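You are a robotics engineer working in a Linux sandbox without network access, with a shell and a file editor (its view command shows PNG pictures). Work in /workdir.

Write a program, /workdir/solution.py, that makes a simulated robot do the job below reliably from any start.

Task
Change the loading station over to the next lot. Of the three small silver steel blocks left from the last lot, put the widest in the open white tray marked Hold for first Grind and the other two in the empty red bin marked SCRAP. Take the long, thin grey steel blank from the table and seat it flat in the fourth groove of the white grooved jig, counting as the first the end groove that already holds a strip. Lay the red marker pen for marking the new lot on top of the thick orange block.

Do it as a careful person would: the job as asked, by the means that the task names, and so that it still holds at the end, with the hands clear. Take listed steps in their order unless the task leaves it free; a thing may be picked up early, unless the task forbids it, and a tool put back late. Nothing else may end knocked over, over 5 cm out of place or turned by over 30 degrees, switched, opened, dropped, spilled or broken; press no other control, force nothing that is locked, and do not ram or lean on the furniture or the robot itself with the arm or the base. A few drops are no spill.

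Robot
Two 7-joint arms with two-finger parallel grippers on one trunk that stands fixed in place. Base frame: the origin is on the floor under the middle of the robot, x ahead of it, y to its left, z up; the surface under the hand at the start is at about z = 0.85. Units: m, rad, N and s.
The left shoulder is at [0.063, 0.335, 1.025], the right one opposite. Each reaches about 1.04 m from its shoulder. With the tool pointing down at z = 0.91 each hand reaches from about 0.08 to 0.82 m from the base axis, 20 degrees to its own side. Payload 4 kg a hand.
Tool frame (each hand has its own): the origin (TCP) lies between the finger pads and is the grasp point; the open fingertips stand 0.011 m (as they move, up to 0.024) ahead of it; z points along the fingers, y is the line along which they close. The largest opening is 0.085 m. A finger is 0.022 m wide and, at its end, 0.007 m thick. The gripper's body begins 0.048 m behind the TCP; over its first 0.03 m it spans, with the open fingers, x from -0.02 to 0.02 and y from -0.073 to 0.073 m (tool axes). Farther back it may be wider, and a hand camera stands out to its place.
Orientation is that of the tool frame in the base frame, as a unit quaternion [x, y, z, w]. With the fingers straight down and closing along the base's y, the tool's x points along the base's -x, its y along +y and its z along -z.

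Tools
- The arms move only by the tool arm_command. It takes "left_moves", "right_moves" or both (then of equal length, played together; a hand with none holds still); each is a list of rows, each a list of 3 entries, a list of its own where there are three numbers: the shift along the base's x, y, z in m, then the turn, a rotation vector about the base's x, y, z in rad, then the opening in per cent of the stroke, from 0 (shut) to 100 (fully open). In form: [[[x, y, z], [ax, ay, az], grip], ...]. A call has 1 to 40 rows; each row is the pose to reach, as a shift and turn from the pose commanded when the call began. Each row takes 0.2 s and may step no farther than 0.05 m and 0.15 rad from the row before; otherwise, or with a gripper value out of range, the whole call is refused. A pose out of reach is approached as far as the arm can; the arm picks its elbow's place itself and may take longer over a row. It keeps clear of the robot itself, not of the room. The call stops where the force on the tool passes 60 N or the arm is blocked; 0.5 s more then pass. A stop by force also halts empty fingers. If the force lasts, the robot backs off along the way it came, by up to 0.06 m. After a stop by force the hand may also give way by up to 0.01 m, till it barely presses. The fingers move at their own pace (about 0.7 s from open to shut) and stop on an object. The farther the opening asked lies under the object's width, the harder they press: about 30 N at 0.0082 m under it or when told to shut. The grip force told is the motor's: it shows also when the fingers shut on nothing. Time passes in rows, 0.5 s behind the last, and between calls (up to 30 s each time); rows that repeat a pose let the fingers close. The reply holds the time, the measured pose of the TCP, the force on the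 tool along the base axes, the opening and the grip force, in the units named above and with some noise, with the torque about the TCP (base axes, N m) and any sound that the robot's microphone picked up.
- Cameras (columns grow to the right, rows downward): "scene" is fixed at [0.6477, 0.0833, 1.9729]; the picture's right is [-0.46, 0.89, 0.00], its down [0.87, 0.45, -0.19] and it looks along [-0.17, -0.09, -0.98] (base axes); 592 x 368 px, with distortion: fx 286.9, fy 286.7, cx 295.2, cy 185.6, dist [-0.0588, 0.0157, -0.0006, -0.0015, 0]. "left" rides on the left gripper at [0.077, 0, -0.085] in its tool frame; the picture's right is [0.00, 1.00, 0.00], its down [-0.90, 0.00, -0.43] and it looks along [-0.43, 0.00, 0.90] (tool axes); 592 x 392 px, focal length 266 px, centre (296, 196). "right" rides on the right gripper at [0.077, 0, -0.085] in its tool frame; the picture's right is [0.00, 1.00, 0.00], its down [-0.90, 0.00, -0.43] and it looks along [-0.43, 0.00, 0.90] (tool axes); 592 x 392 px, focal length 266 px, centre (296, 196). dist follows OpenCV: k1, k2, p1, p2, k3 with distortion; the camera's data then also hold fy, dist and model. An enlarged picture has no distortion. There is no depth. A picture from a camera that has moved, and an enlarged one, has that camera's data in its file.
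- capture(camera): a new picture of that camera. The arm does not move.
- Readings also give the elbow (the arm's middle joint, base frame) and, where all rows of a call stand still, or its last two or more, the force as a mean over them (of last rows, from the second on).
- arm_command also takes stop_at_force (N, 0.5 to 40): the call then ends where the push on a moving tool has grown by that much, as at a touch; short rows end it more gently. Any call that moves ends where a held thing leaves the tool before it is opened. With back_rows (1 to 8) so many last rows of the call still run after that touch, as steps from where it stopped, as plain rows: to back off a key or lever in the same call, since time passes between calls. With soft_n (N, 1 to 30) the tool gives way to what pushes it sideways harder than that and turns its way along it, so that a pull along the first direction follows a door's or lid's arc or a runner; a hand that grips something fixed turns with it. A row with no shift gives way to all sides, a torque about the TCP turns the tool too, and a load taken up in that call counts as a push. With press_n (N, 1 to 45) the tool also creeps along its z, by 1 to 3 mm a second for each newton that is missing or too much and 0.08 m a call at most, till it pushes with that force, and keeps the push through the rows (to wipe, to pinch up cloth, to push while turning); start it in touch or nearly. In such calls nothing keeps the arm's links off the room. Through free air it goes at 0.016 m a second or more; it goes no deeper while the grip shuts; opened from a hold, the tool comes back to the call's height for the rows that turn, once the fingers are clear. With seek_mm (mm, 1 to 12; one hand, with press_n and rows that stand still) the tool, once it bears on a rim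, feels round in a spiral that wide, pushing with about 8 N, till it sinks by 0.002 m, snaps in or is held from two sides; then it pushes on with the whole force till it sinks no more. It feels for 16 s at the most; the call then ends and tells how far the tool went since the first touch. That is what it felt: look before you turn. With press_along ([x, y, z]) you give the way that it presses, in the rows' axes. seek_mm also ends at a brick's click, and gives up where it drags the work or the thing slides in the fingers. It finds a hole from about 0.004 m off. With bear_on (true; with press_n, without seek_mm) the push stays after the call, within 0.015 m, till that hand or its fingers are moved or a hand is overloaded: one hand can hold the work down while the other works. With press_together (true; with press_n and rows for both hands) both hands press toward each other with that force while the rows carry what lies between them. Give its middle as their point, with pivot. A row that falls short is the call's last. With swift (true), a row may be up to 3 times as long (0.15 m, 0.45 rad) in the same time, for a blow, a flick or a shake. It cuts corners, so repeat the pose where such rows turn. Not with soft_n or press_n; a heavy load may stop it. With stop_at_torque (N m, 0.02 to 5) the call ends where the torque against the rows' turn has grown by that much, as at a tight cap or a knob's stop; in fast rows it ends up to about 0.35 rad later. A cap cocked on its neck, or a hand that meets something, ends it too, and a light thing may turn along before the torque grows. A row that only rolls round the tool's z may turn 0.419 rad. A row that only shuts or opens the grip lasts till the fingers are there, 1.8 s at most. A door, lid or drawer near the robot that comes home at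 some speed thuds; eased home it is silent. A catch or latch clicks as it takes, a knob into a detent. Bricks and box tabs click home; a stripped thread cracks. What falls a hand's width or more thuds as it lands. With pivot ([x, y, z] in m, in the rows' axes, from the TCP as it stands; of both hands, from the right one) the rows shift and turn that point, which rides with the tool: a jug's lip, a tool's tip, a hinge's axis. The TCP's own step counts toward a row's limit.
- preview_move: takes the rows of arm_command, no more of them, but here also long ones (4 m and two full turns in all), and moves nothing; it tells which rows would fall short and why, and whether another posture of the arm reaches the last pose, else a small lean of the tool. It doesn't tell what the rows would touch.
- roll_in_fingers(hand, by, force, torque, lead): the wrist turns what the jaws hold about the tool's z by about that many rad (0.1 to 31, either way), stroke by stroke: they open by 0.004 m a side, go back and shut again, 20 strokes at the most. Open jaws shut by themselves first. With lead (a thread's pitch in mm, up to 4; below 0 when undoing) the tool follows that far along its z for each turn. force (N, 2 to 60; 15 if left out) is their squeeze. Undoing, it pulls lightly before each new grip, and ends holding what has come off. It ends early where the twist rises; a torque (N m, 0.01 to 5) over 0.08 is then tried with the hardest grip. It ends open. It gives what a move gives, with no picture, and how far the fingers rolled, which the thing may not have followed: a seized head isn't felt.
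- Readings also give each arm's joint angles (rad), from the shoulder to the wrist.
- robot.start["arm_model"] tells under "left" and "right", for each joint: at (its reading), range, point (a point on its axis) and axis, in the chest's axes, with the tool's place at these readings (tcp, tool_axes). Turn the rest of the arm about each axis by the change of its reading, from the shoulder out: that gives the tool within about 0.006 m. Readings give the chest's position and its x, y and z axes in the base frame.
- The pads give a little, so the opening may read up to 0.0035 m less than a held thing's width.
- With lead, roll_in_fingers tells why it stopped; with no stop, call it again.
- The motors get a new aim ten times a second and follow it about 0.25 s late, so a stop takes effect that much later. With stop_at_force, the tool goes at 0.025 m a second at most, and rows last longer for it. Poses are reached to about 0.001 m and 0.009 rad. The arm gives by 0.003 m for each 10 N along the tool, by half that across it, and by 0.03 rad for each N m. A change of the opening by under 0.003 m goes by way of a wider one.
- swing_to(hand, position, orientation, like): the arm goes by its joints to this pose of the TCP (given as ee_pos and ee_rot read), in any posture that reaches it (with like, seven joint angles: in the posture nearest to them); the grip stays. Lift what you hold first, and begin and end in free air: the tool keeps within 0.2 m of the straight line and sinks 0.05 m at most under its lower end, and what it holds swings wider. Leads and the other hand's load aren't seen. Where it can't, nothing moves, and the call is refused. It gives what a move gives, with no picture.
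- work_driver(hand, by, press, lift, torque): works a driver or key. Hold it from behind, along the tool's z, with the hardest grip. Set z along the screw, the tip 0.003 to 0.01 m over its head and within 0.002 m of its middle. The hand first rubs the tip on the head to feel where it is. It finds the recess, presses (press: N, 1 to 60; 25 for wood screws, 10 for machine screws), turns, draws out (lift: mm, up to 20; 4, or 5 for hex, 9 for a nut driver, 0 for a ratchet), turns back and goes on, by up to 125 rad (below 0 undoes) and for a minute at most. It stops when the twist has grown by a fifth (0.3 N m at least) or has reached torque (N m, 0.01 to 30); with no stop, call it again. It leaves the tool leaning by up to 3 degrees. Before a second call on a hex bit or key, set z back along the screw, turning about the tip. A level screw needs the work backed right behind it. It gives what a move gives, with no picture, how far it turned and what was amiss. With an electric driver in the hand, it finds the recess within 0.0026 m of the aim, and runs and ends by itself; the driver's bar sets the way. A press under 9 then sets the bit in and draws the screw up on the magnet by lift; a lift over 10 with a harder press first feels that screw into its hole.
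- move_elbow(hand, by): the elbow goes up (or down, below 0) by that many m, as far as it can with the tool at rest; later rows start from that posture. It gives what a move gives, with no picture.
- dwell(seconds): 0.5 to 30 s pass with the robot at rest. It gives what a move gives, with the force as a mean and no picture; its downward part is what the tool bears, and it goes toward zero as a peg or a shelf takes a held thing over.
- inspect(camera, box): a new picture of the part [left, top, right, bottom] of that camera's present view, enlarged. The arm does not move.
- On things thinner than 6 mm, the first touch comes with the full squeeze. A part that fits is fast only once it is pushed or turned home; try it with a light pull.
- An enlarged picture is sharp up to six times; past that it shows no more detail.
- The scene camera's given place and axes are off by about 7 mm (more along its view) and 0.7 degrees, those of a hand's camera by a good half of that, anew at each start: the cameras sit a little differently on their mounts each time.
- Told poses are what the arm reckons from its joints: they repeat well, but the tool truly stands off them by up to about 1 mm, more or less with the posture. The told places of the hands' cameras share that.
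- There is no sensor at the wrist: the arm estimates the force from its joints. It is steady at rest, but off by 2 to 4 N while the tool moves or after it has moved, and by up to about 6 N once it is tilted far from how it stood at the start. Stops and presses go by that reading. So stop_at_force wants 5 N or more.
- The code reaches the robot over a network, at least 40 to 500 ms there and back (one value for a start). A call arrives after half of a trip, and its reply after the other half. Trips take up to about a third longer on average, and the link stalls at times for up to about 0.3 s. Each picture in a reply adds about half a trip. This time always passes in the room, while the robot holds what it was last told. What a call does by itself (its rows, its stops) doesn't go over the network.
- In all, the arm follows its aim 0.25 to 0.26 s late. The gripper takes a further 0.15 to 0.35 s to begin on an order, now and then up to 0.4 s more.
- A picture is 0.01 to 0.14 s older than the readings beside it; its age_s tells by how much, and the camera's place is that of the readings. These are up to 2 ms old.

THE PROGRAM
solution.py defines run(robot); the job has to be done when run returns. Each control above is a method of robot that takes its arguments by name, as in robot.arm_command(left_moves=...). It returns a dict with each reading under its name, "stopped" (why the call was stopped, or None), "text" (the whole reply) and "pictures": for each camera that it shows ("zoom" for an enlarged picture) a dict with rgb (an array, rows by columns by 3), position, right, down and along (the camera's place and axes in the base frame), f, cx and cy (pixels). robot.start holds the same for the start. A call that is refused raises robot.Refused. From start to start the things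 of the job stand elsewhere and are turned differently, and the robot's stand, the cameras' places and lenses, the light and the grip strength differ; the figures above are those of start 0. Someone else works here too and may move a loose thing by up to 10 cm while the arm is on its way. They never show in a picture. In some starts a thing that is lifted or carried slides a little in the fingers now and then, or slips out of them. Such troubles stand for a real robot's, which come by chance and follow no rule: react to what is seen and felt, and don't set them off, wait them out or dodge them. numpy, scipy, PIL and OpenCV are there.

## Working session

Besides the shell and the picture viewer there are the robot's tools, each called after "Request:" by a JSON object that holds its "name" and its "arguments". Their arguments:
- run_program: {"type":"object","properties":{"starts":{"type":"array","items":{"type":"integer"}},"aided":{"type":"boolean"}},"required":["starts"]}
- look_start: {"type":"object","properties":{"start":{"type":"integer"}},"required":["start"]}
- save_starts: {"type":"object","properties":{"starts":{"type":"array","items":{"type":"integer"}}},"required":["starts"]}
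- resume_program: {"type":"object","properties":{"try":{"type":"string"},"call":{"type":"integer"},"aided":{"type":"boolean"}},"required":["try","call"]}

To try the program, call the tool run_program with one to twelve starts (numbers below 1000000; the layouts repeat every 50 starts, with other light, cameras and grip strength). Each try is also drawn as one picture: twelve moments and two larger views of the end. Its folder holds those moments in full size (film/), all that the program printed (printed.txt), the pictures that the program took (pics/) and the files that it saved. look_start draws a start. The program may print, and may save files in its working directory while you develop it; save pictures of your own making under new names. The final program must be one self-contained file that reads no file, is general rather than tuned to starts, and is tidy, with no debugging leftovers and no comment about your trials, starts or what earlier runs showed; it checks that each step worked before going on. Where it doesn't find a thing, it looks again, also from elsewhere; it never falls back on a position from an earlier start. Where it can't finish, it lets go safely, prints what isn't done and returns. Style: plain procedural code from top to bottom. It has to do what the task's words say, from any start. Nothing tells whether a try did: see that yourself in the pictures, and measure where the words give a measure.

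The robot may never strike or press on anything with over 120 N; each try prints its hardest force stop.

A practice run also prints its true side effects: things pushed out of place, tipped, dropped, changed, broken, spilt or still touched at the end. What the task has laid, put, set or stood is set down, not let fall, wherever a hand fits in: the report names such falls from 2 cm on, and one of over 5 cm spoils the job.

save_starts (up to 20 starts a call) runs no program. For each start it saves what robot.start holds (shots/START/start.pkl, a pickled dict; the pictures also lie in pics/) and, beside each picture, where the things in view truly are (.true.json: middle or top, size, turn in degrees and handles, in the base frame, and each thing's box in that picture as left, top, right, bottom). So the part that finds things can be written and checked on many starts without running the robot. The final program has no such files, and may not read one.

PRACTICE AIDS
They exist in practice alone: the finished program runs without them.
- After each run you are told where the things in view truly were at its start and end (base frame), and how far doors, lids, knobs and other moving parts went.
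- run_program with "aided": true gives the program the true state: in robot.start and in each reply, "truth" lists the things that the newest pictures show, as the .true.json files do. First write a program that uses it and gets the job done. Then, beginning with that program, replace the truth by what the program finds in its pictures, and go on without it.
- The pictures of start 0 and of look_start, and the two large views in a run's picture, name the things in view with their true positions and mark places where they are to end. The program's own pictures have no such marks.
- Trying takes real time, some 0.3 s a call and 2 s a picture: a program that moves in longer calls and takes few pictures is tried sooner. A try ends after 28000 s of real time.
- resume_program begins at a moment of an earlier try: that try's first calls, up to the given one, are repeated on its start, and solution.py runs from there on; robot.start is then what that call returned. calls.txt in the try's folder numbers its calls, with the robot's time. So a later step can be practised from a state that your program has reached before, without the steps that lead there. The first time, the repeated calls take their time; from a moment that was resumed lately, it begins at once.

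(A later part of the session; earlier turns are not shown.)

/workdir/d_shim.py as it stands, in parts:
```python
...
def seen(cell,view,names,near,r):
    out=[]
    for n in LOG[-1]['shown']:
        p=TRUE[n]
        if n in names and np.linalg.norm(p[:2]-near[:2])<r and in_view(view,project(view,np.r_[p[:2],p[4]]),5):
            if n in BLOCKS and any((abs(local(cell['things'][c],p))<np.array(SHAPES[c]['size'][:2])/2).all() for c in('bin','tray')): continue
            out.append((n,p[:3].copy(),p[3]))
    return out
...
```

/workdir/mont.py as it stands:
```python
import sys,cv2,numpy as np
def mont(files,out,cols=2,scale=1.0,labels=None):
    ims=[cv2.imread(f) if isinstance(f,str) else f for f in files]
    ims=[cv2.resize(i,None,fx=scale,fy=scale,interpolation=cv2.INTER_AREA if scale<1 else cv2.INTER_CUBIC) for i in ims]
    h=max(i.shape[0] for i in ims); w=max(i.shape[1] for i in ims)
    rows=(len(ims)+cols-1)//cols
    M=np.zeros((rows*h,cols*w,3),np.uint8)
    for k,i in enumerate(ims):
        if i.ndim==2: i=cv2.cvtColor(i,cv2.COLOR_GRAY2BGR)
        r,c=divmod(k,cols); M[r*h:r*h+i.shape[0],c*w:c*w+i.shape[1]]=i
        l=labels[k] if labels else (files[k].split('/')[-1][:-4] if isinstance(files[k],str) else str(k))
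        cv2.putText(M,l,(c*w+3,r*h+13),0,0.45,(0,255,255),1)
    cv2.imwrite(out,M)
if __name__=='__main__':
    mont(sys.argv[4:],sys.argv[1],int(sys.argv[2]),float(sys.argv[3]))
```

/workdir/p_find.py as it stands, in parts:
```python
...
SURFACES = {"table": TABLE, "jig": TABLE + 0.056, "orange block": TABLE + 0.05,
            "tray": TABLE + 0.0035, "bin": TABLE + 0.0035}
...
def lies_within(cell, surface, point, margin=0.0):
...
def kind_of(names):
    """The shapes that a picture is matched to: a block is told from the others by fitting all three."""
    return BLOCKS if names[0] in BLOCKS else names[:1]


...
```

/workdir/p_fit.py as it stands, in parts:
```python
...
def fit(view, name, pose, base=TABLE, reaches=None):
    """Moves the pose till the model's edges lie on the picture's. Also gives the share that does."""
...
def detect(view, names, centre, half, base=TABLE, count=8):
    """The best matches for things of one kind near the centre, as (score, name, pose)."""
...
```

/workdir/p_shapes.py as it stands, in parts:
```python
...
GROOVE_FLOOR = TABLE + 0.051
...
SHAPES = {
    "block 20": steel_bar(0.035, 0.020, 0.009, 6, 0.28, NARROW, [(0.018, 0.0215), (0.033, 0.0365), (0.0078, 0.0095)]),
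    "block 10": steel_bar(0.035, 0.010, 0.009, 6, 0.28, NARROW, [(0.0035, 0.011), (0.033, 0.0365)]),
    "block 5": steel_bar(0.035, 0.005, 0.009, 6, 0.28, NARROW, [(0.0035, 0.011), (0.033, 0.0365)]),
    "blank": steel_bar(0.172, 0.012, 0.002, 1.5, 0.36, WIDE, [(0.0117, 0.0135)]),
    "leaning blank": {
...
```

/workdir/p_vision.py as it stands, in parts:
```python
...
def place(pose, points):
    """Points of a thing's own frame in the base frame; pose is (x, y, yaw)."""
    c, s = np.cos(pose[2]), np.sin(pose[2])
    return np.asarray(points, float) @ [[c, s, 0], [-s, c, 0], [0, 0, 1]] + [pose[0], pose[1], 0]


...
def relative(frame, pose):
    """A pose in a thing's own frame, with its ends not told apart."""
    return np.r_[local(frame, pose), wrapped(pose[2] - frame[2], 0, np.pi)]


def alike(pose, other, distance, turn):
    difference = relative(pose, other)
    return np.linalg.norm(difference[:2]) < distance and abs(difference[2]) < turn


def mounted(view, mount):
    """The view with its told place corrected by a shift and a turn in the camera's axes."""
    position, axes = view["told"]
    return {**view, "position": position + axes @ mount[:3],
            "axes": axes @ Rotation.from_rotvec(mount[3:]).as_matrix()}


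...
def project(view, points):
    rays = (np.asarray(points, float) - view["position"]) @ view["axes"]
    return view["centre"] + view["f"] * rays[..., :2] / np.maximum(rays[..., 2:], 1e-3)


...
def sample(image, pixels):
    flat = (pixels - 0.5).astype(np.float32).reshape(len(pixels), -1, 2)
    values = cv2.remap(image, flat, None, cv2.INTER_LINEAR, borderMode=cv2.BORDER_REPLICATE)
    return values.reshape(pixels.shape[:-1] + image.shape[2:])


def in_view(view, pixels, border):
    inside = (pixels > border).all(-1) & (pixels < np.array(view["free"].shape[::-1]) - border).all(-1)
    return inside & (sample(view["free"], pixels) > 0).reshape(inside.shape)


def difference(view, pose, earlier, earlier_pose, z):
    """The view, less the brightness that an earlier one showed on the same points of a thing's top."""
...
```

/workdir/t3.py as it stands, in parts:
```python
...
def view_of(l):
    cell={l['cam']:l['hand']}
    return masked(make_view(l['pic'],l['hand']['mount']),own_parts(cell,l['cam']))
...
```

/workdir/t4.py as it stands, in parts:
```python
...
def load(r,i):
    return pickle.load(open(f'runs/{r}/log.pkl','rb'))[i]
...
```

```bash
cd /workdir; grep -h "SWING" -B1 runs/0[23]*/say.txt | sed 's/ F \[[^]]*\]//' | cut -c1-160 | head -90
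```

```text
#7 22.9 r move/travel/park 15r g100 [0.3001, -0.6007, 1.084] gap 0.0852 0.0 j [0.1, 0.2, 1.1, 1.6, -0.2, 1.4, 1.1] 
#8 27.4 r SWING [0.3, -0.6003, 1.0842] gap 0.0852 0.1 j [-0.9, 0.1, -0.1, 1.6, 0.0, 1.4, 0.8] 
--
#13 48.4 l move/travel/park 22r g100 [0.2999, 0.6009, 1.0839] gap 0.0852 0.1 j [0.1, 0.2, 1.2, 1.6, -0.2, 1.4, 1.1] 
#14 53.0 l SWING [0.3, 0.6011, 1.0844] gap 0.0852 0.1 j [-1.0, 0.1, -0.1, 1.6, 0.0, 1.4, 0.8] 
--
#151 436.6 r move/travel/park 19r g24 [0.3003, -0.6002, 1.0834] gap 0.0196 0.0 j [-3.1, -0.3, -1.8, 1.6, -0.3, 1.5, 2.8] 
#152 443.0 r SWING [0.3004, -0.6, 1.0831] gap 0.0196 0.1 j [-1.0, 0.1, -0.2, 1.6, 0.0, 1.4, 2.4] 
--
#176 523.8 r move/travel/park 19r g24 [0.3006, -0.6008, 1.0845] gap 0.0196 0.1 j [-1.8, 0.5, -1.6, 1.6, 0.5, 1.6, 1.8] 
#177 528.4 r SWING [0.3008, -0.6009, 1.0846] gap 0.0196 0.1 j [-1.0, 0.1, -0.2, 1.6, 0.0, 1.4, 2.4] 
--
#220 683.2 r move/travel/park 19r g24 [0.2987, -0.6, 1.0838] gap 0.0196 0.1 j [-1.8, 0.6, -1.7, 1.6, 0.6, 1.7, 1.7] 
#221 688.3 r SWING [0.2982, -0.6004, 1.0833] gap 0.0196 0.0 j [-1.0, 0.1, -0.2, 1.6, 0.0, 1.4, 2.4] 
--
#258 833.5 r move/travel/park 19r g24 [0.2999, -0.6004, 1.0839] gap 0.0196 0.1 j [-1.8, 0.6, -1.7, 1.6, 0.6, 1.6, 1.7] 
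#259 838.5 r SWING [0.2996, -0.6, 1.084] gap 0.0196 0.0 j [-1.0, 0.1, -0.2, 1.6, 0.0, 1.4, 2.4] 
--
#12 38.9 l move/travel/park 21r g100 [0.2991, 0.6006, 1.084] gap 0.0853 0.1 j [0.1, 0.2, 1.2, 1.6, -0.2, 1.4, 1.1] 
#13 42.9 l SWING [0.2991, 0.6008, 1.0836] gap 0.0853 0.0 j [-1.0, 0.1, -0.1, 1.6, 0.0, 1.4, 0.8] 
--
#104 267.6 r move/travel/park 15r g8 [0.3, -0.5996, 1.0838] gap 0.005 0.1 j [-1.8, 0.7, -1.7, 1.6, 0.6, 1.7, 1.8] 
#105 272.3 r SWING [0.3004, -0.599, 1.0841] gap 0.005 0.1 j [-1.0, 0.1, -0.2, 1.6, 0.0, 1.4, 2.5] 
--
#14 41.2 r move/travel/park 15r g100 [0.3795, -0.6502, 1.0842] gap 0.0852 0.0 j [-0.2, 0.4, 0.9, 1.4, -0.3, 1.5, 1.1] 
#15 44.7 r SWING [0.3797, -0.6501, 1.0845] gap 0.0852 0.1 j [-0.8, 0.3, -0.0, 1.3, 0.0, 1.5, 0.8] 
--
#80 187.2 r move/travel/park 18r g21 [0.3792, -0.6495, 1.0843] gap 0.018 0.0 j [-1.4, 0.5, -1.0, 1.3, 0.4, 1.6, 2.0] 
#81 190.6 r SWING [0.3793, -0.6492, 1.0836] gap 0.018 0.1 j [-0.8, 0.3, -0.0, 1.3, 0.0, 1.5, 2.4] 
--
#95 437.5 r move/travel/park 16r g100 [0.3797, -0.6504, 1.0838] gap 0.0851 0.0 j [-0.2, 0.4, 1.0, 1.3, -0.4, 1.6, 2.8] 
#96 441.0 r SWING [0.3793, -0.6511, 1.084] gap 0.0851 0.1 j [-0.8, 0.3, 0.0, 1.3, -0.0, 1.5, 2.4] 
--
#112 559.6 r move/travel/park 12r g100 [0.3802, -0.6503, 1.0836] gap 0.0851 0.1 j [-0.1, 0.5, 1.1, 1.3, -0.4, 1.6, 2.8] 
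#113 563.3 r SWING [0.3809, -0.6497, 1.0836] gap 0.0851 0.1 j [-0.8, 0.3, -0.0, 1.3, 0.0, 1.5, 2.4] 
--
#152 761.0 r move/travel/park 25r g100 [0.3804, -0.65, 1.0844] gap 0.0851 0.1 j [-1.4, 0.5, -1.1, 1.3, 0.5, 1.6, 2.0] 
#153 764.7 r SWING [0.3803, -0.6499, 1.0846] gap 0.0851 0.1 j [-0.8, 0.3, -0.0, 1.3, 0.0, 1.5, 2.4] 
--
#17 43.9 r move/travel/park 20r g100 [0.3801, -0.6495, 1.0844] gap 0.0851 0.0 j [-0.1, 0.5, 1.1, 1.3, -0.4, 1.6, -0.4] 
#18 48.3 r SWING [0.3806, -0.6496, 1.0844] gap 0.0851 0.1 j [-0.8, 0.3, 0.0, 1.3, -0.0, 1.5, -0.8] 
--
#62 152.0 r move/travel/park 14r g8 [0.3802, -0.6504, 1.0837] gap 0.0064 0.1 j [-1.5, 0.7, -1.3, 1.3, 0.6, 1.6, 1.9] 
#63 156.2 r SWING [0.3799, -0.6502, 1.0841] gap 0.0064 0.0 j [-0.8, 0.3, -0.0, 1.3, -0.0, 1.5, 2.4] 
--
#162 758.8 r move/travel/park 12r g100 [0.3801, -0.649, 1.0851] gap 0.0851 0.1 j [1.6, -0.5, 2.0, 1.3, 0.5, 1.6, 2.0] 
#163 765.9 r SWING [0.3796, -0.6491, 1.0856] gap 0.0851 0.1 j [-0.8, 0.3, -0.0, 1.3, 0.0, 1.5, 2.4] 
--
#7 22.8 l move/travel/park 21r g100 [0.3799, 0.6508, 1.0836] gap 0.0853 0.1 j [-0.2, 0.4, 1.0, 1.3, -0.4, 1.5, 1.1] 
#8 26.4 l SWING [0.3795, 0.6506, 1.0835] gap 0.0853 0.1 j [-0.8, 0.3, -0.0, 1.3, 0.0, 1.5, 0.8] 
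--
#41 100.9 l move/travel/park 18r g33 [0.379, 0.6505, 1.0845] gap 0.028 0.0 j [-0.1, 0.5, 1.2, 1.4, -0.5, 1.6, 1.2] 
#42 105.0 l SWING [0.3789, 0.6506, 1.0845] gap 0.028 0.0 j [-0.8, 0.3, -0.0, 1.3, 0.0, 1.5, 0.8] 
--
#2 6.8 r move/travel/park 13r g100 [0.3805, -0.6498, 1.0847] gap 0.0853 0.1 j [-0.2, 0.4, 1.0, 1.3, -0.4, 1.5, 2.8] 
#3 11.3 r SWING [0.3803, -0.6497, 1.0843] gap 0.0853 0.0 j [-0.8, 0.3, -0.0, 1.3, 0.0, 1.5, 2.4] 
--
#69 164.3 r move/travel/straighten 24r g15 [0.4297, -0.2352, 1.1243] gap 0.0127 0.1 j [-2.0, -0.4, -1.7, 1.4, -0.4, 1.6, 0.5] 
#70 171.0 r SWING [0.4299, -0.2357, 1.1239] gap 0.0127 0.1 j [0.2, 0.2, -0.1, 1.4, 0.0, 1.5, 0.0] 
--
#2 7.8 r move/travel/straighten 24r g100 [0.4245, -0.2176, 1.1238] gap 0.085 0.1 j [-0.2, 0.2, -0.6, 1.4, 0.1, 1.6, -0.1] 
#3 10.3 r SWING [0.4245, -0.2177, 1.124] gap 0.085 0.1 j [0.2, 0.2, -0.1, 1.4, 0.0, 1.6, 0.0] 
--
#82 199.4 r move/travel/straighten 8r g21 [0.4426, -0.3202, 1.1241] gap 0.0179 0.0 j [-2.3, -0.3, -1.9, 1.4, -0.3, 1.6, 0.4] 
#83 206.2 r SWING [0.4428, -0.3203, 1.1242] gap 0.0179 0.1 j [0.0, 0.2, -0.0, 1.4, 0.0, 1.5, 0.0] 
--
#5 14.5 r move/travel/straighten 20r g100 [0.3323, -0.6027, 1.1245] gap 0.0852 0.1 j [1.8, -0.2, 2.5, 1.4, 0.1, 1.5, -0.1] 
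#6 21.9 r SWING [0.3325, -0.6023, 1.1245] gap 0.0852 0.0 j [-0.8, 0.2, 0.0, 1.4, 0.0, 1.5, 0.0] 
--
#2 7.3 r move/travel/straighten 24r g100 [0.4275, -0.227, 1.1243] gap 0.0852 0.0 j [-0.2, 0.2, -0.7, 1.4, 0.1, 1.6, -0.1] 
#3 9.8 r SWING [0.4276, -0.2274, 1.1239] gap 0.0852 0.0 j [0.2, 0.2, -0.0, 1.4, 0.0, 1.5, 0.0] 
--
#2 7.8 r move/travel/straighten 24r g100 [0.4345, -0.2537, 1.1238] gap 0.0851 0.0 j [2.5, -0.2, 2.2, 1.5, 0.2, 1.6, -0.1] 
#3 14.7 r SWING [0.4345, -0.2539, 1.1237] gap 0.0851 0.1 j [0.2, 0.2, 0.0, 1.4, -0.0, 1.5, 0.0] 
--
#65 175.4 r move/travel/straighten 24r g100 [0.4297, -0.2336, 1.1252] gap 0.0851 0.0 j [-2.0, -0.4, -1.7, 1.4, -0.4, 1.7, 0.5] 
#66 182.0 r SWING [0.4294, -0.2333, 1.1255] gap 0.0851 0.1 j [0.2, 0.2, -0.1, 1.4, 0.0, 1.5, -0.0] 
--
#5 14.2 r move/travel/straighten 20r g100 [0.3325, -0.6033, 1.1241] gap 0.0853 0.0 j [1.8, -0.2, 2.5, 1.4, 0.1, 1.6, -0.1] 
#6 21.6 r SWING [0.3325, -0.6031, 1.124] gap 0.0853 0.1 j [-0.8, 0.2, 0.0, 1.4, 0.0, 1.5, 0.0] 
--
#95 221.8 r move/travel/straighten 8r g21 [0.4416, -0.2935, 1.1248] gap 0.018 0.0 j [-2.2, -0.5, -1.6, 1.4, -0.5, 1.7, 0.6] 
#96 228.3 r SWING [0.4417, -0.2931, 1.1243] gap 0.018 0.2 j [0.1, 0.2, -0.0, 1.4, 0.0, 1.6, 0.0] 
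--
#93 213.7 r move/travel/straighten 20r g21 [0.3326, -0.6029, 1.1234] gap 0.018 0.1 j [-1.3, 0.2, -0.7, 1.4, 0.1, 1.6, -0.1] 
#94 216.2 r SWING [0.333, -0.6029, 1.1232] gap 0.018 0.0 j [-0.8, 0.2, 0.0, 1.4, -0.0, 1.6, 0.0] 
--
#124 305.9 r move/travel/straighten 22r g100 [0.4072, -0.1739, 1.124] gap 0.085 0.1 j [-0.2, 0.2, -0.8, 1.4, 0.2, 1.6, -0.2] 
#125 308.8 r SWING [0.4068, -0.1734, 1.1236] gap 0.085 0.0 j [0.4, 0.2, -0.1, 1.4, 0.0, 1.6, 0.0] 
--
```

```bash
cd /workdir; grep -n "steel_on_jig\|survey\|TAKE\|TROUBLE\|MOVED\|CAL" runs/039_start26/say.txt | cut -c1-140 | head -70; cat t10.py; cat shows.py; cat t3.py | head -40
```

```text
7:   CAL left True [ 0.4  1.9 -0.7  1.1  1.6  1.7] err 0.6,-1.2mm 0.2deg
13:   CAL right True [-0.3  3.5  2.2 -0.3 -2.4 -0.8] err -0.1,0.2mm -0.3deg
15:#13 PIC 8 right survey:
17:#15 PIC 9 right survey:
19:#17 PIC 10 right survey:
38:   TAKE block 20 table [0.606 0.172 2.813] true [ 0.605  0.173 -0.349  0.85   0.859  0.   ]
47:   TROUBLE RuntimeError('it slipped out of the fingers')
57:#46 PIC 18 right steel_on_jig:['block 20']
59:#48 PIC 19 right steel_on_jig:['block 20']
61:#50 PIC 20 right steel_on_jig:['block 20']
73:   TAKE block 20 tray [0.72  0.249 2.271] true [  0.72    0.25   -0.925   0.854   0.863 180.   ]
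84:#65 PIC 24 right steel_on_jig:['block 20']
86:#67 PIC 25 right steel_on_jig:['block 20']
88:#69 PIC 26 right steel_on_jig:['block 20']
102:   TAKE block 20 tray [0.745 0.247 2.228] true [  0.745   0.248  -0.925   0.854   0.863 180.   ]
112:   TROUBLE RESULT still_there False
137:   TAKE block 10 table [ 0.269 -0.275  0.014] true [ 0.269 -0.275 -3.124  0.85   0.859  0.   ]
146:   TROUBLE RuntimeError('it slipped out of the fingers')
152:#113 PIC 36 right steel_on_jig:['block 10', 'block 5']
154:#115 PIC 37 right steel_on_jig:['block 10', 'block 5']
156:#117 PIC 38 right steel_on_jig:['block 10', 'block 5']
157:   TAKE block 10 jig [ 0.521 -0.299  1.047] true [ 0.523 -0.296  1.047  0.906  0.915  0.   ]
186:   TAKE block 5 table [ 0.312 -0.212  2.109] true [ 0.312 -0.212  2.112  0.85   0.859  0.   ]
195:   TROUBLE RuntimeError('it slipped out of the fingers')
198:   MOVED block 5 [ 0.312 -0.212  2.112] [ 0.358 -0.22   1.815]
202:#149 PIC 44 right steel_on_jig:['block 10', 'block 5']
204:#151 PIC 45 right steel_on_jig:['block 10', 'block 5']
206:#153 PIC 46 right steel_on_jig:['block 10', 'block 5']
207:   TAKE block 5 jig [ 0.511 -0.227 -0.014] true [ 0.358 -0.22   1.815  0.85   0.859  0.   ]
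213:   TROUBLE RuntimeError('the fingers did not close on it')
219:#163 PIC 48 right steel_on_jig:['block 10', 'block 5']
221:#165 PIC 49 right steel_on_jig:['block 10', 'block 5']
223:#167 PIC 50 right steel_on_jig:['block 10', 'block 5']
306:   TAKE block 5 table [ 0.358 -0.219  1.814] true [ 0.358 -0.22   1.815  0.85   0.859  0.   ]
337:   TAKE blank table [ 0.306 -0.087  1.309] true [ 0.306 -0.087 -1.833  0.85   0.852  0.   ]
347:   TROUBLE RuntimeError('it slipped out of the fingers')
350:   MOVED blank [ 0.306 -0.087 -1.833] [ 0.32  -0.106 -1.553]
354:#246 PIC 78 right steel_on_jig:['blank', 'leaning blank']
356:#248 PIC 79 right steel_on_jig:['blank', 'leaning blank']
358:#250 PIC 80 right steel_on_jig:['blank', 'leaning blank']
359:   TAKE blank jig [ 0.391 -0.255 -0.02 ] true [ 3.200e-01 -1.060e-01 -1.553e+00  8.500e-01  8.520e-01  1.800e+02]
367:   TROUBLE RuntimeError('the fingers did not close on it')
373:#262 PIC 82 right steel_on_jig:['blank', 'leaning blank']
375:#264 PIC 83 right steel_on_jig:['blank', 'leaning blank']
377:#266 PIC 84 right steel_on_jig:['blank', 'leaning blank']
378:   TAKE blank jig [ 0.39  -0.255 -0.015] true [ 3.200e-01 -1.060e-01 -1.553e+00  8.500e-01  8.520e-01  1.800e+02]
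386:   TROUBLE RuntimeError('the fingers did not close on it')
392:#278 PIC 86 right steel_on_jig:['blank', 'leaning blank']
394:#280 PIC 87 right steel_on_jig:['blank', 'leaning blank']
396:#282 PIC 88 right steel_on_jig:['blank', 'leaning blank']
407:   TAKE blank table [ 0.319 -0.105  1.585] true [ 3.200e-01 -1.060e-01 -1.553e+00  8.500e-01  8.520e-01  1.800e+02]
417:   TROUBLE RuntimeError('it slipped out of the fingers')
422:   MOVED blank [ 0.32  -0.106 -1.553] [ 0.328 -0.135 -1.501]
426:#302 PIC 92 right steel_on_jig:['blank', 'leaning blank']
428:#304 PIC 93 right steel_on_jig:['blank', 'leaning blank']
430:#306 PIC 94 right steel_on_jig:['blank', 'leaning blank']
441:   TAKE blank table [ 0.328 -0.135  1.644] true [ 3.280e-01 -1.350e-01 -1.501e+00  8.500e-01  8.520e-01  1.800e+02]
476:   TAKE marker table [0.432 0.15  0.606] true [0.432 0.149 0.611 0.85  0.868 0.   ]
486:   TROUBLE RuntimeError('it slipped out of the fingers')
490:   MOVED marker [0.432 0.149 0.611] [0.466 0.069 0.279]
504:   TAKE marker table [0.467 0.07  0.281] true [0.466 0.069 0.279 0.85  0.868 0.   ]
514:   TROUBLE RuntimeError('it slipped out of the fingers')
518:   MOVED marker [0.466 0.069 0.279] [0.468 0.04  0.017]
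533:   TAKE marker table [0.467 0.041 0.01 ] true [4.68e-01 4.00e-02 1.70e-02 8.47e-01 8.70e-01 1.80e+01]
539:   MOVED marker [0.468 0.04  0.017] [ 0.47   0.052 -0.384]
540:   MOVED orange block [ 0.509 -0.009  0.   ] [ 0.506  0.005 -0.14 ]
557:   TAKE marker table [0.472 0.052 5.897] true [ 0.47   0.052 -0.384  0.847  0.87  18.   ]
558:   TROUBLE RuntimeError('neither hand can get at it')
576:   TAKE marker table [0.469 0.053 5.898] true [ 0.47   0.052 -0.384  0.847  0.87  18.   ]
577:   TROUBLE RuntimeError('neither hand can get at it')
from t4 import *
import re,time
np.set_printoptions(linewidth=250,suppress=True,precision=3)
def cases(runs):
    for d in runs:
        L=pickle.load(open(d+'/log.pkl','rb'))
        cal=[i for i,l in enumerate(L) if l['name'].startswith('calibrate_hand') and l['cam']=='right'][-2:]
        mount=L[-1]['hand']['mount'] if L[-1]['cam']=='right' else [l for l in L if l['cam']=='right'][-1]['hand']['mount']
        bare=[mounted(view_of(L[i]),mount) for i in cal]; bj=L[cal[-1]+1]['things']['jig']
        for i,l in enumerate(L[:-1]):
            if l['name'].startswith('steel_on_jig') and L[i+1]['name']==l['name'] and L[i-1]['name']!=l['name']:
                name=re.findall(r"'([^']*)'",l['name'])[0]; jig=l['things']['jig']
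                ch=[difference(view_of(L[i+k]),fit(view_of(L[i+k]),'jig',jig)[0],bare[k],fit(bare[k],'jig',bj)[0],SURFACES['jig']) for k in (0,1)]
                yield d[-3:],i,name,L[i+1]['true'][name],jig,ch
if __name__=='__main__':
    C=list(cases(sorted(glob.glob('runs/038*')))); pickle.dump(C,open('jigcases.pkl','wb'))
    ims=[];labs=[]
    for r,i,name,t,jig,ch in C:
        if (r,i) in (('121',53),('121',47),('122',13),('122',28),('122',34),('123',46)):
            for c in ch:
                im=np.uint8((128+c['grey']*400).clip(0,255))[...,None].repeat(3,2); im[c['free']==0]//=3
                ims.append(im); labs.append(f'{r} {i} {name}')
    mont(ims,'pics/a.png',4,0.75,labs)
import sys,pickle,glob
from mont import mont
ims=[];labs=[];C={}
for a in sys.argv[2:]:
    r,ii=a.split(':')
    L=pickle.load(open(glob.glob('runs/'+r+'*/log.pkl')[0],'rb'))
    for i in ii.split(','):
        l=L[int(i)]; ims.append(l['pic']['rgb'][...,::-1].copy()); labs.append(f"{r[4:]} {i} {l['name'][:22]}")
mont(ims,'pics/a.png',3,float(sys.argv[1]),labs)
import pickle,sys,glob
from solution import *
from mont import mont
def view_of(l):
    cell={l['cam']:l['hand']}
    return masked(make_view(l['pic'],l['hand']['mount']),own_parts(cell,l['cam']))
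if __name__=='__main__':
  ims=[];labs=[]
  rng=np.random.default_rng(0)
  for d in sorted(glob.glob('runs/021*')):
    L=pickle.load(open(d+'/log.pkl','rb'))
    for i,l in enumerate(L):
        if l['name'].startswith(('bring','put_in')) and 'jig' not in l['name']:
            n=l['name'].split(':')[1]; v=view_of(l); p=l['things'][n]
            def test(p):
                e=trace(v,n,p,TABLE,0.006)
                q,s=fit(v,n,p,reaches=(0.006,0.004))
                e=trace(v,n,q,TABLE,0.004)
                c=(abs(misfit(v,q,e))<0.002).sum() if len(e['points']) else 0
                return c/max(e['shown'],1),e['shown']/e['count'],np.linalg.norm(q[:2]-p[:2])
            wrong=[]
            for k in range(40):
                a=rng.uniform(0,6.28); wrong.append(test(p+np.r_[rng.uniform(0.02,0.1)*heading(a),rng.normal()*0.03])[0])
            print(d[5:],i,l['name'],np.round(test(p),3),'wrong',np.sort(wrong)[-5:].round(2))
            if n!='bin' and l['name'].startswith('bring'):
                im=l['pic']['rgb'][...,::-1].copy(); im[v['free']==0]//=2
                for x,y in project(v,place(p,outline(v,n,p,TABLE)[0])): cv2.circle(im,(int(x),int(y)),1,(0,255,0),-1)
                ims.append(im); labs.append(f'{d[9:]} {i}')
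  mont(ims,'pics/a.png',3,0.7,labs)
```

```bash
cd /workdir; cat > t12.py <<'EOF'
from t3 import *
import re
np.set_printoptions(linewidth=250,suppress=True,precision=3)
def cases(d):
    L=pickle.load(open(d+'/log.pkl','rb'))
    b=[i for i,l in enumerate(L) if l['name'].startswith('survey')][-3:]
    bare=[(view_of(L[i]),fit(view_of(L[i]),'jig',L[i]['things']['jig'])[0]) for i in b]
    i=0
    while i<len(L)-2:
        if L[i]['name'].startswith('steel_on_jig'):
            now=[(view_of(L[i+k]),fit(view_of(L[i+k]),'jig',L[i+k]['things']['jig'])[0]) for k in range(3)]
            yield i,re.findall(r"'([^']*)'",L[i]['name']),L[i+2]['true'],L[i]['things'],now,bare
            i+=3
        else: i+=1
if __name__=='__main__':
    ims=[];labs=[]
    for d,want in (('runs/039_start26',(44,78)),('runs/039_start25',None)):
        for i,names,T,things,now,bare in cases(d):
            if want is None and 'block 5' in names and i>45: want=(i,)
            if want and i in want:
                for n,b in zip(now,bare):
                    c=difference(*n,*b,SURFACES['jig']); print(d,i,n[1],b[1],n[0]['position'],b[0]['position'])
                    im=np.uint8((128+c['grey']*400).clip(0,255))[...,None].repeat(3,2); im[c['free']==0]//=3
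                    ims.append(im); labs.append(f'{d[-2:]} {i} {names[0]}')
    mont(ims,'pics/a.png',3,0.9,labs)
EOF
python t12.py
```

```text
runs/039_start26 44 [ 0.486 -0.186 -0.005] [ 0.486 -0.186 -0.005] [ 0.558 -0.165  1.144] [ 0.558 -0.164  1.144]
runs/039_start26 44 [ 0.486 -0.186 -0.005] [ 0.486 -0.186 -0.005] [ 0.413 -0.225  1.143] [ 0.413 -0.225  1.143]
runs/039_start26 44 [ 0.486 -0.186 -0.004] [ 0.486 -0.186 -0.004] [ 0.343 -0.144  1.144] [ 0.343 -0.145  1.144]
runs/039_start26 78 [ 0.486 -0.186 -0.005] [ 0.486 -0.186 -0.005] [ 0.558 -0.165  1.143] [ 0.558 -0.164  1.144]
runs/039_start26 78 [ 0.486 -0.186 -0.004] [ 0.486 -0.186 -0.005] [ 0.413 -0.225  1.144] [ 0.413 -0.225  1.143]
runs/039_start26 78 [ 0.485 -0.186 -0.004] [ 0.486 -0.186 -0.004] [ 0.343 -0.145  1.144] [ 0.343 -0.145  1.144]
runs/039_start25 76 [ 0.535 -0.186  0.006] [ 0.535 -0.185  0.006] [ 0.606 -0.164  1.14 ] [ 0.607 -0.164  1.14 ]
runs/039_start25 76 [ 0.535 -0.186  0.005] [ 0.535 -0.186  0.006] [ 0.463 -0.209  1.139] [ 0.463 -0.209  1.139]
runs/039_start25 76 [ 0.536 -0.185  0.006] [ 0.535 -0.185  0.005] [ 0.392 -0.146  1.14 ] [ 0.39  -0.146  1.139]
```

View /workdir/pics/a.png

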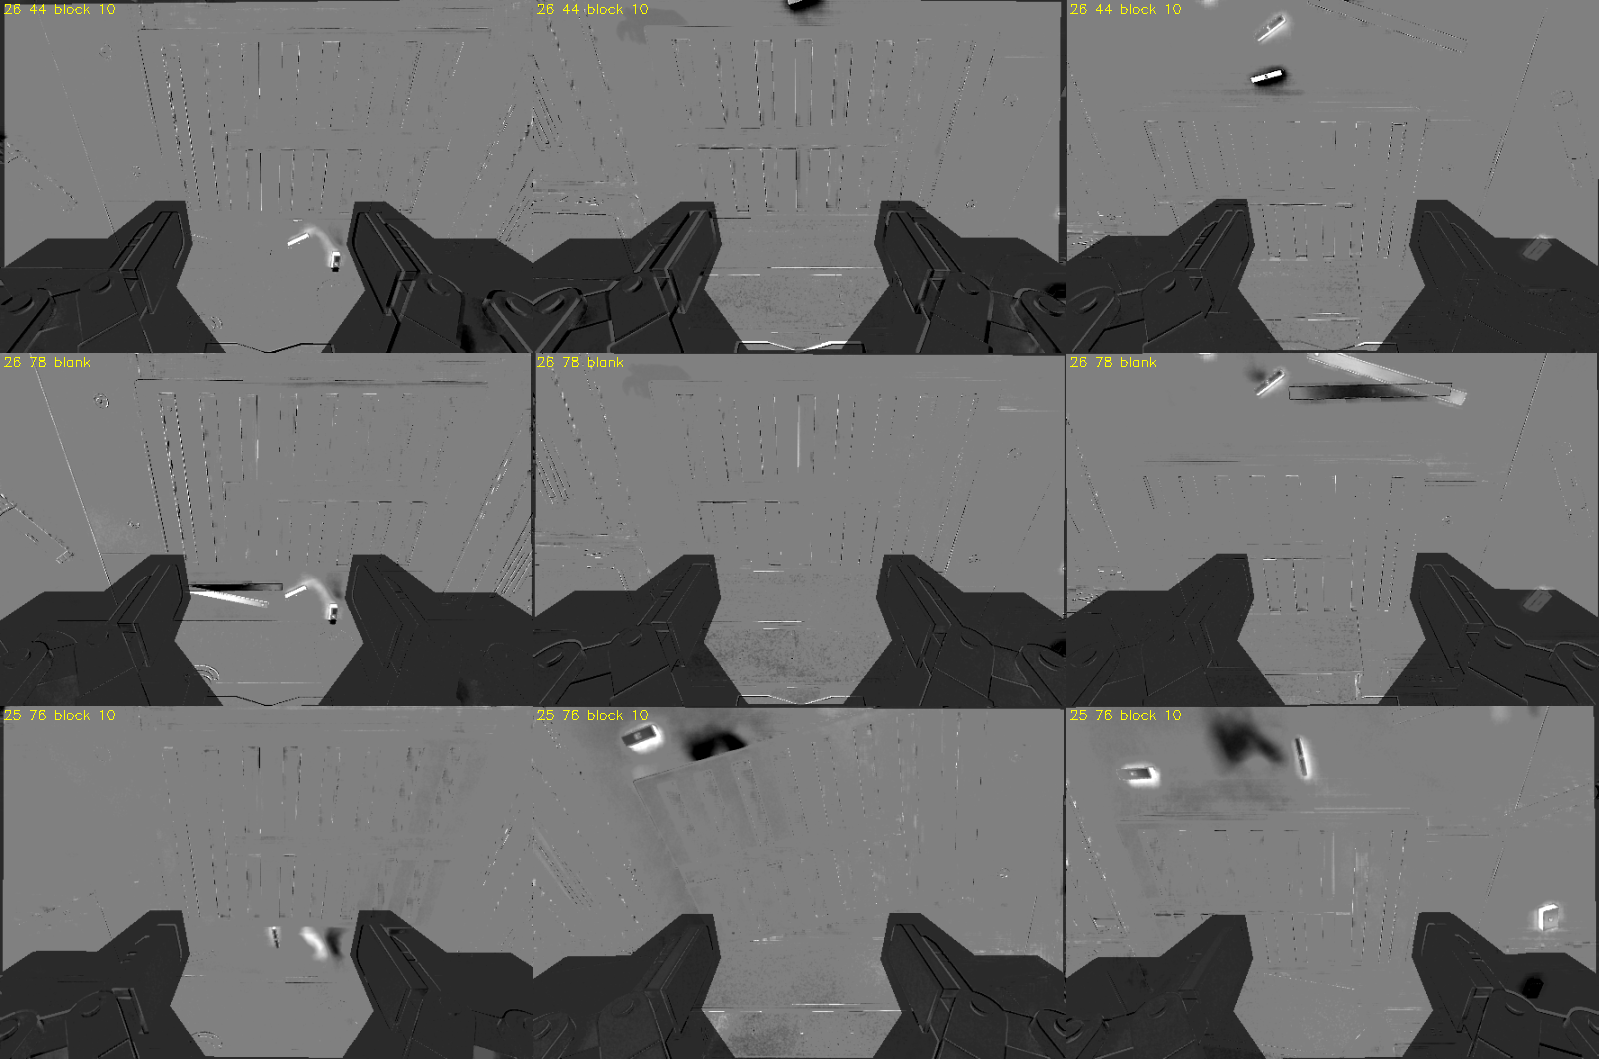

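```bash
cd /workdir; cat > t13.py <<'EOF'
from t12 import *
from multiprocessing import Pool
def work(d):
    out=[]
    for i,names,T,things,now,bare in cases(d):
        ch=[difference(*n,*b,SURFACES['jig']) for n,b in zip(now,bare)]
        jig=things['jig']; M=[]
        for k,c in enumerate(ch):
            for base in (SURFACES['jig'],GROOVE_FLOOR):
                for score,name,pose in detect(c,kind_of(names),now[k][1],(0.11,0.18),base):
                    if name not in names or not lies_within({'things':things},'jig',pose): continue
                    top=[[(x,y,1) for x in np.linspace(-0.45,0.45,20)] for y in (-0.3,0,0.3)]
                    vals=[];seen=[]
                    for cc in ch:
                        px=project(cc,place(pose,np.multiply(top,SHAPES[name]['size'])+[0,0,base]))
                        vals.append(abs(sample(cc['grey'],px))); seen.append(in_view(cc,px,1))
                    ok=any(n in T and T[n][4]>0.9 and alike(pose,T[n],0.012,0.2) for n in names)
                    M.append((score,name,pose,ok,k,np.array(vals),np.array(seen)))
        out.append((d[-2:],i,names[0],M))
    return out
if __name__=='__main__':
    with Pool(2) as p: R=sum(p.map(work,sorted(glob.glob('runs/039*'))),[])
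    pickle.dump(R,open('j39.pkl','wb'))
EOF
time python t13.py; cat > t14.py <<'EOF'
import pickle,numpy as np
np.set_printoptions(linewidth=250,suppress=True,precision=3)
R=pickle.load(open('j39.pkl','rb'))
ramp=lambda v,a,b:np.clip((v-a)/(b-a),0,1)
for d,i,n,M in R:
    row=[]
    for want in (True,False):
        L=[(s*ramp(v[k].mean(),.02,.08),s,v[k].mean(),np.median(v[k],axis=1).min(),np.median(v[k]),[round(float(np.median(v[j][se[j]])),3) if se[j].mean()>.5 else None for j in range(3)]) for s,nm,p,ok,k,v,se in M if ok==want]
        row.append('%.2f s%.2f mean%.3f minmed%.3f med%.3f %s'%max(L,key=lambda x:x[0]) if L else '-')
    print(d,i,n,'| TRUE',row[0],'| FALSE',row[1])
EOF
python t14.py
```

```text
24 19 block 20 | TRUE - | FALSE 0.00 s0.17 mean0.004 minmed0.000 med0.000 [0.0, 0.0, 0.0]
24 25 block 20 | TRUE - | FALSE 0.00 s0.18 mean0.000 minmed0.000 med0.000 [0.0, 0.0, 0.0]
24 35 block 10 | TRUE 0.71 s0.71 mean0.291 minmed0.242 med0.242 [None, 0.242, 0.205] | FALSE 0.38 s0.38 mean0.132 minmed0.056 med0.072 [0.229, 0.189, 0.144]
24 43 block 10 | TRUE 0.78 s0.78 mean0.339 minmed0.272 med0.327 [0.064, 0.193, 0.327] | FALSE 0.16 s0.43 mean0.042 minmed0.006 med0.022 [0.022, 0.0, 0.0]
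24 47 block 10 | TRUE 0.77 s0.77 mean0.344 minmed0.276 med0.320 [0.073, 0.207, 0.32] | FALSE 0.16 s0.16 mean0.162 minmed0.000 med0.000 [0.001, 0.0, 0.0]
24 51 block 10 | TRUE 0.75 s0.75 mean0.331 minmed0.264 med0.321 [0.061, 0.206, 0.321] | FALSE 0.16 s0.42 mean0.043 minmed0.001 med0.001 [0.0, 0.001, 0.001]
24 55 block 10 | TRUE 0.78 s0.78 mean0.340 minmed0.264 med0.327 [0.076, 0.223, 0.327] | FALSE 0.26 s0.40 mean0.060 minmed0.000 med0.001 [0.0, 0.001, 0.0]
24 96 block 10 | TRUE 0.76 s0.76 mean0.342 minmed0.278 med0.321 [0.088, 0.268, 0.321] | FALSE 0.22 s0.42 mean0.052 minmed0.001 med0.001 [0.0, 0.001, 0.0]
25 22 block 20 | TRUE - | FALSE 0.00 s0.42 mean0.000 minmed0.000 med0.000 [0.0, 0.0, 0.0]
25 32 block 10 | TRUE 0.61 s0.61 mean0.405 minmed0.408 med0.414 [0.205, 0.175, 0.414] | FALSE 0.29 s0.29 mean0.339 minmed0.307 med0.394 [None, 0.181, 0.394]
25 40 block 10 | TRUE - | FALSE 0.35 s0.43 mean0.069 minmed0.014 med0.033 [0.0, 0.0, 0.033]
25 44 block 10 | TRUE - | FALSE 0.25 s0.39 mean0.059 minmed0.052 med0.063 [0.0, 0.063, None]
25 76 block 10 | TRUE - | FALSE 0.32 s0.32 mean0.152 minmed0.000 med0.125 [0.024, 0.125, 0.0]
25 80 block 10 | TRUE - | FALSE 0.46 s0.54 mean0.071 minmed0.053 med0.078 [0.001, 0.078, None]
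25 84 block 10 | TRUE - | FALSE 0.37 s0.56 mean0.060 minmed0.017 med0.030 [0.0, 0.0, 0.03]
25 88 block 10 | TRUE - | FALSE 0.12 s0.48 mean0.035 minmed0.000 med0.000 [0.0, 0.0, 0.0]
25 144 block 10 | TRUE - | FALSE 0.02 s0.25 mean0.025 minmed0.003 med0.005 [0.005, 0.0, 0.0]
25 195 blank | TRUE - | FALSE 0.16 s0.34 mean0.048 minmed0.000 med0.000 [0.0, 0.0, 0.0]
25 201 blank | TRUE - | FALSE 0.09 s0.24 mean0.042 minmed0.000 med0.000 [None, 0.0, 0.0]
25 207 blank | TRUE - | FALSE 0.07 s0.21 mean0.041 minmed0.000 med0.000 [0.0, 0.0, 0.0]
26 18 block 20 | TRUE - | FALSE 0.00 s0.35 mean0.005 minmed0.000 med0.000 [0.0, 0.0, 0.0]
26 24 block 20 | TRUE - | FALSE 0.00 s0.41 mean0.000 minmed0.000 med0.000 [0.0, 0.0, 0.0]
26 36 block 10 | TRUE 0.74 s0.74 mean0.342 minmed0.247 med0.288 [0.288, 0.208, None] | FALSE 0.22 s0.50 mean0.046 minmed0.000 med0.009 [0.0, 0.0, 0.009]
26 44 block 10 | TRUE - | FALSE 0.51 s0.51 mean0.106 minmed0.061 med0.064 [0.0, 0.064, 0.0]
26 48 block 10 | TRUE - | FALSE 0.13 s0.47 mean0.037 minmed0.000 med0.000 [0.0, 0.0, 0.0]
26 78 blank | TRUE - | FALSE 0.36 s0.56 mean0.059 minmed0.002 med0.003 [0.003, 0.0, 0.0]
26 82 blank | TRUE - | FALSE 0.47 s0.55 mean0.071 minmed0.001 med0.004 [0.004, 0.002, 0.0]
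26 86 blank | TRUE - | FALSE 0.26 s0.42 mean0.057 minmed0.010 med0.010 [0.01, 0.02, 0.001]
26 92 blank | TRUE - | FALSE 0.03 s0.51 mean0.024 minmed0.000 med0.000 [0.0, 0.0, 0.0]
27 20 block 20 | TRUE - | FALSE 0.02 s0.23 mean0.026 minmed0.017 med0.027 [0.0, 0.027, 0.0]
27 30 block 10 | TRUE 0.57 s0.57 mean0.362 minmed0.348 med0.407 [0.112, 0.194, 0.407] | FALSE 0.29 s0.29 mean0.170 minmed0.067 med0.077 [0.0, 0.024, 0.077]
27 38 block 10 | TRUE 0.63 s0.63 mean0.090 minmed0.057 med0.064 [0.065, 0.064, 0.154] | FALSE 0.44 s0.44 mean0.171 minmed0.087 med0.092 [0.161, 0.092, 0.039]
27 46 blank | TRUE 0.70 s0.70 mean0.220 minmed0.180 med0.199 [0.117, 0.199, 0.066] | FALSE 0.26 s0.26 mean0.093 minmed0.073 med0.096 [0.124, 0.168, 0.089]
27 50 blank | TRUE 0.56 s0.56 mean0.230 minmed0.213 med0.229 [0.229, 0.201, 0.16] | FALSE 0.34 s0.34 mean0.153 minmed0.042 med0.093 [0.193, 0.252, 0.093]
real	4m9.166s
user	7m28.089s
sys	0m4.691s
```

```bash
cd /workdir; cat > t15.py <<'EOF'
from t3 import *
from multiprocessing import Pool
np.set_printoptions(linewidth=250,suppress=True,precision=3)
C=pickle.load(open('jigcases.pkl','rb'))
for r,i,name,t,jig,ch in C:
    if t[4]<0.9: continue
    L,W,H=SHAPES[name]['size']
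    top=[(x*L,y*W,t[4]) for x in np.linspace(-0.45,0.45,20) for y in (-0.3,0,0.3)]
    o=[]
    for c in ch:
        px=project(c,place(t,top)); se=in_view(c,px,1); v=abs(sample(c['grey'],px))
        o.append((round(float(np.median(v[se])),3),round(float(np.quantile(v[se],.75)),3)) if se.mean()>.5 else None)
    print(r,i,name,relative(jig,t).round(3),t[3:],o)
EOF
python t15.py
```

```text
121 14 block 20 [ 0.026  0.085 -0.945] [0.906 0.915 0.   ] [(0.108, 0.14), (0.2, 0.279)]
121 17 block 20 [-0.067 -0.09   0.678] [0.906 0.915 0.   ] [(0.258, 0.288), None]
121 23 block 10 [ 0.004 -0.026  1.097] [ 0.898  0.916 23.   ] [(0.209, 0.311), (0.441, 0.488)]
121 26 block 10 [ 0.014  0.091 -0.893] [0.906 0.915 0.   ] [(0.072, 0.12), (0.18, 0.252)]
121 29 block 10 [ 0.035  0.076 -1.329] [0.906 0.915 0.   ] [(0.139, 0.185), (0.061, 0.125)]
121 35 block 5 [ 0.035 -0.022  0.468] [ 0.906  0.911 90.   ] [(0.328, 0.348), (0.331, 0.344)]
121 38 block 5 [-0.044 -0.062 -1.26 ] [ 0.906  0.911 90.   ] [(0.215, 0.244), (0.117, 0.209)]
121 41 block 5 [ 0.027 -0.019  1.009] [ 0.906  0.911 90.   ] [(0.317, 0.349), (0.291, 0.358)]
121 47 blank [-0.011 -0.     0.014] [0.901 0.908 2.   ] [(0.188, 0.228), (0.064, 0.118)]
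121 50 blank [ 0.032 -0.037 -0.579] [0.906 0.908 0.   ] [(0.169, 0.321), (0.302, 0.416)]
121 53 blank [-0.038  0.074 -0.492] [0.906 0.908 0.   ] [(0.284, 0.398), (0.282, 0.36)]
121 56 blank [-0.065  0.025 -0.073] [0.906 0.908 0.   ] [(0.316, 0.353), (0.247, 0.311)]
121 59 blank [-0.067  0.06   1.359] [0.906 0.908 0.   ] [(0.317, 0.371), (0.244, 0.349)]
121 62 blank [-0.032  0.028  0.277] [0.906 0.908 0.   ] [(0.233, 0.371), (0.181, 0.293)]
122 13 block 20 [-0.055  0.083 -0.367] [0.906 0.915 0.   ] [(0.417, 0.43), (0.306, 0.374)]
122 16 block 20 [-0.012  0.08   0.436] [0.906 0.915 0.   ] [(0.077, 0.135), (0.103, 0.124)]
122 22 block 10 [0.006 0.024 0.279] [ 0.898  0.919 21.   ] [(0.288, 0.395), (0.31, 0.406)]
122 25 block 10 [ 0.057 -0.076 -1.327] [0.906 0.915 0.   ] [(0.138, 0.24), (0.112, 0.216)]
122 28 block 10 [-0.066  0.085  0.209] [0.906 0.915 0.   ] [(0.268, 0.286), (0.404, 0.45)]
122 34 block 5 [ 0.018 -0.044 -1.257] [0.906 0.915 0.   ] [(0.114, 0.254), (0.082, 0.445)]
122 37 block 5 [-0.055  0.01  -0.018] [0.906 0.915 0.   ] [(0.399, 0.41), (0.264, 0.321)]
122 40 block 5 [-0.035 -0.076  1.361] [ 0.906  0.911 90.   ] [(0.209, 0.237), (0.064, 0.075)]
122 48 blank [-0.055  0.095  1.117] [0.906 0.908 0.   ] [(0.272, 0.313), (0.239, 0.439)]
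122 51 blank [-0.002  0.036 -0.   ] [0.901 0.903 0.   ] [(0.178, 0.219), (0.151, 0.196)]
122 54 blank [-0.006  0.034 -0.   ] [0.901 0.908 2.   ] [(0.165, 0.209), (0.093, 0.18)]
122 57 blank [ 0.002  0.072 -0.   ] [0.901 0.903 0.   ] [(0.061, 0.135), (0.151, 0.218)]
123 13 block 20 [-0.075  0.067  1.044] [0.906 0.915 0.   ] [(0.295, 0.384), (0.511, 0.609)]
123 16 block 20 [ 0.027 -0.048  1.411] [0.906 0.915 0.   ] [(0.297, 0.424), (0.207, 0.312)]
123 22 block 10 [ 0.018  0.074 -0.962] [0.906 0.915 0.   ] [(0.08, 0.134), (0.128, 0.177)]
123 25 block 10 [-0.076  0.083 -1.276] [0.906 0.915 0.   ] [(0.28, 0.338), (0.547, 0.64)]
123 28 block 10 [ 0.015 -0.05  -0.543] [0.906 0.915 0.   ] [(0.221, 0.421), (0.253, 0.701)]
123 34 block 5 [ 0.003  0.019 -1.311] [ 0.898  0.903 90.   ] [(0.385, 0.468), (0.244, 0.342)]
123 43 blank [-0.    -0.002 -0.002] [  0.901   0.903 180.   ] [(0.168, 0.263), (0.076, 0.184)]
123 46 blank [ 0.023  0.011 -0.055] [  0.906   0.908 180.   ] [(0.226, 0.387), (0.245, 0.276)]
123 49 blank [ 0.008  0.    -0.002] [  0.901   0.908 178.   ] [(0.177, 0.228), (0.098, 0.16)]
123 52 blank [-0.076 -0.064 -1.224] [  0.906   0.908 180.   ] [(0.122, 0.217), (0.118, 0.275)]
123 55 blank [-0.027  0.089  0.853] [  0.906   0.908 180.   ] [(0.242, 0.371), (0.177, 0.309)]
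123 58 blank [0.002 0.07  0.015] [  0.901   0.903 180.   ] [(0.192, 0.253), (0.242, 0.327)]
```

```bash
cd /workdir; n=$(grep -n "INJECT DROP block 5" runs/039_start25/say.txt | head -1 | cut -d: -f1); sed -n "$((n)),$((n+60))p" runs/039_start25/say.txt | sed 's/ F \[[^]]*\]//' | grep "PIC\|on bin" | cut -c1-220; grep -n "put_in:bin" runs/039_start2*/say.txt
```

```text
#133 PIC 39 right look_closely:['bin']
#135 PIC 40 right steel_on_jig:['block 10', 'block 5']
#137 PIC 41 right steel_on_jig:['block 10', 'block 5']
#139 PIC 42 right steel_on_jig:['block 10', 'block 5']
#147 PIC 43 right look_closely:['bin']
#149 PIC 44 right steel_on_jig:['block 10', 'block 5']
#151 PIC 45 right steel_on_jig:['block 10', 'block 5']
#153 PIC 46 right steel_on_jig:['block 10', 'block 5']
#155 PIC 47 right find:['block 10', 'block 5']
   seen ['block 10', 'block 5'] on bin 1.9s: 0.42 block 5 [0.735, -0.105, 0.167] err -73.3,176.3mm 27.5deg
#157 PIC 48 right look_closely:['block 10', 'block 5']
   seen ['block 10', 'block 5'] on bin 1.1s: 
#159 PIC 49 right look_closely:['block 10', 'block 5']
#161 PIC 50 right look_closely:['block 10', 'block 5']
#163 PIC 51 right look_closely:['block 10', 'block 5']
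#165 PIC 52 right look_closely:['block 10', 'block 5']
#167 PIC 53 right look_closely:['block 10', 'block 5']
#169 PIC 54 right find:['block 10', 'block 5']
   seen ['block 10', 'block 5'] on bin 1.9s: 
runs/039_start24/say.txt:168:#124 PIC 39 right put_in:bin
runs/039_start25/say.txt:160:#119 PIC 36 right put_in:bin
runs/039_start26/say.txt:174:#132 PIC 40 right put_in:bin
runs/039_start26/say.txt:323:#226 PIC 74 right put_in:bin
runs/039_start27/say.txt:147:#111 PIC 34 right put_in:bin
runs/039_start27/say.txt:196:#147 PIC 42 right put_in:bin
```

```bash
cd /workdir; python shows.py 0.9 039_start25:36,39,47 039_start26:40,74 039_start27:42
```

```text
(no output)
```

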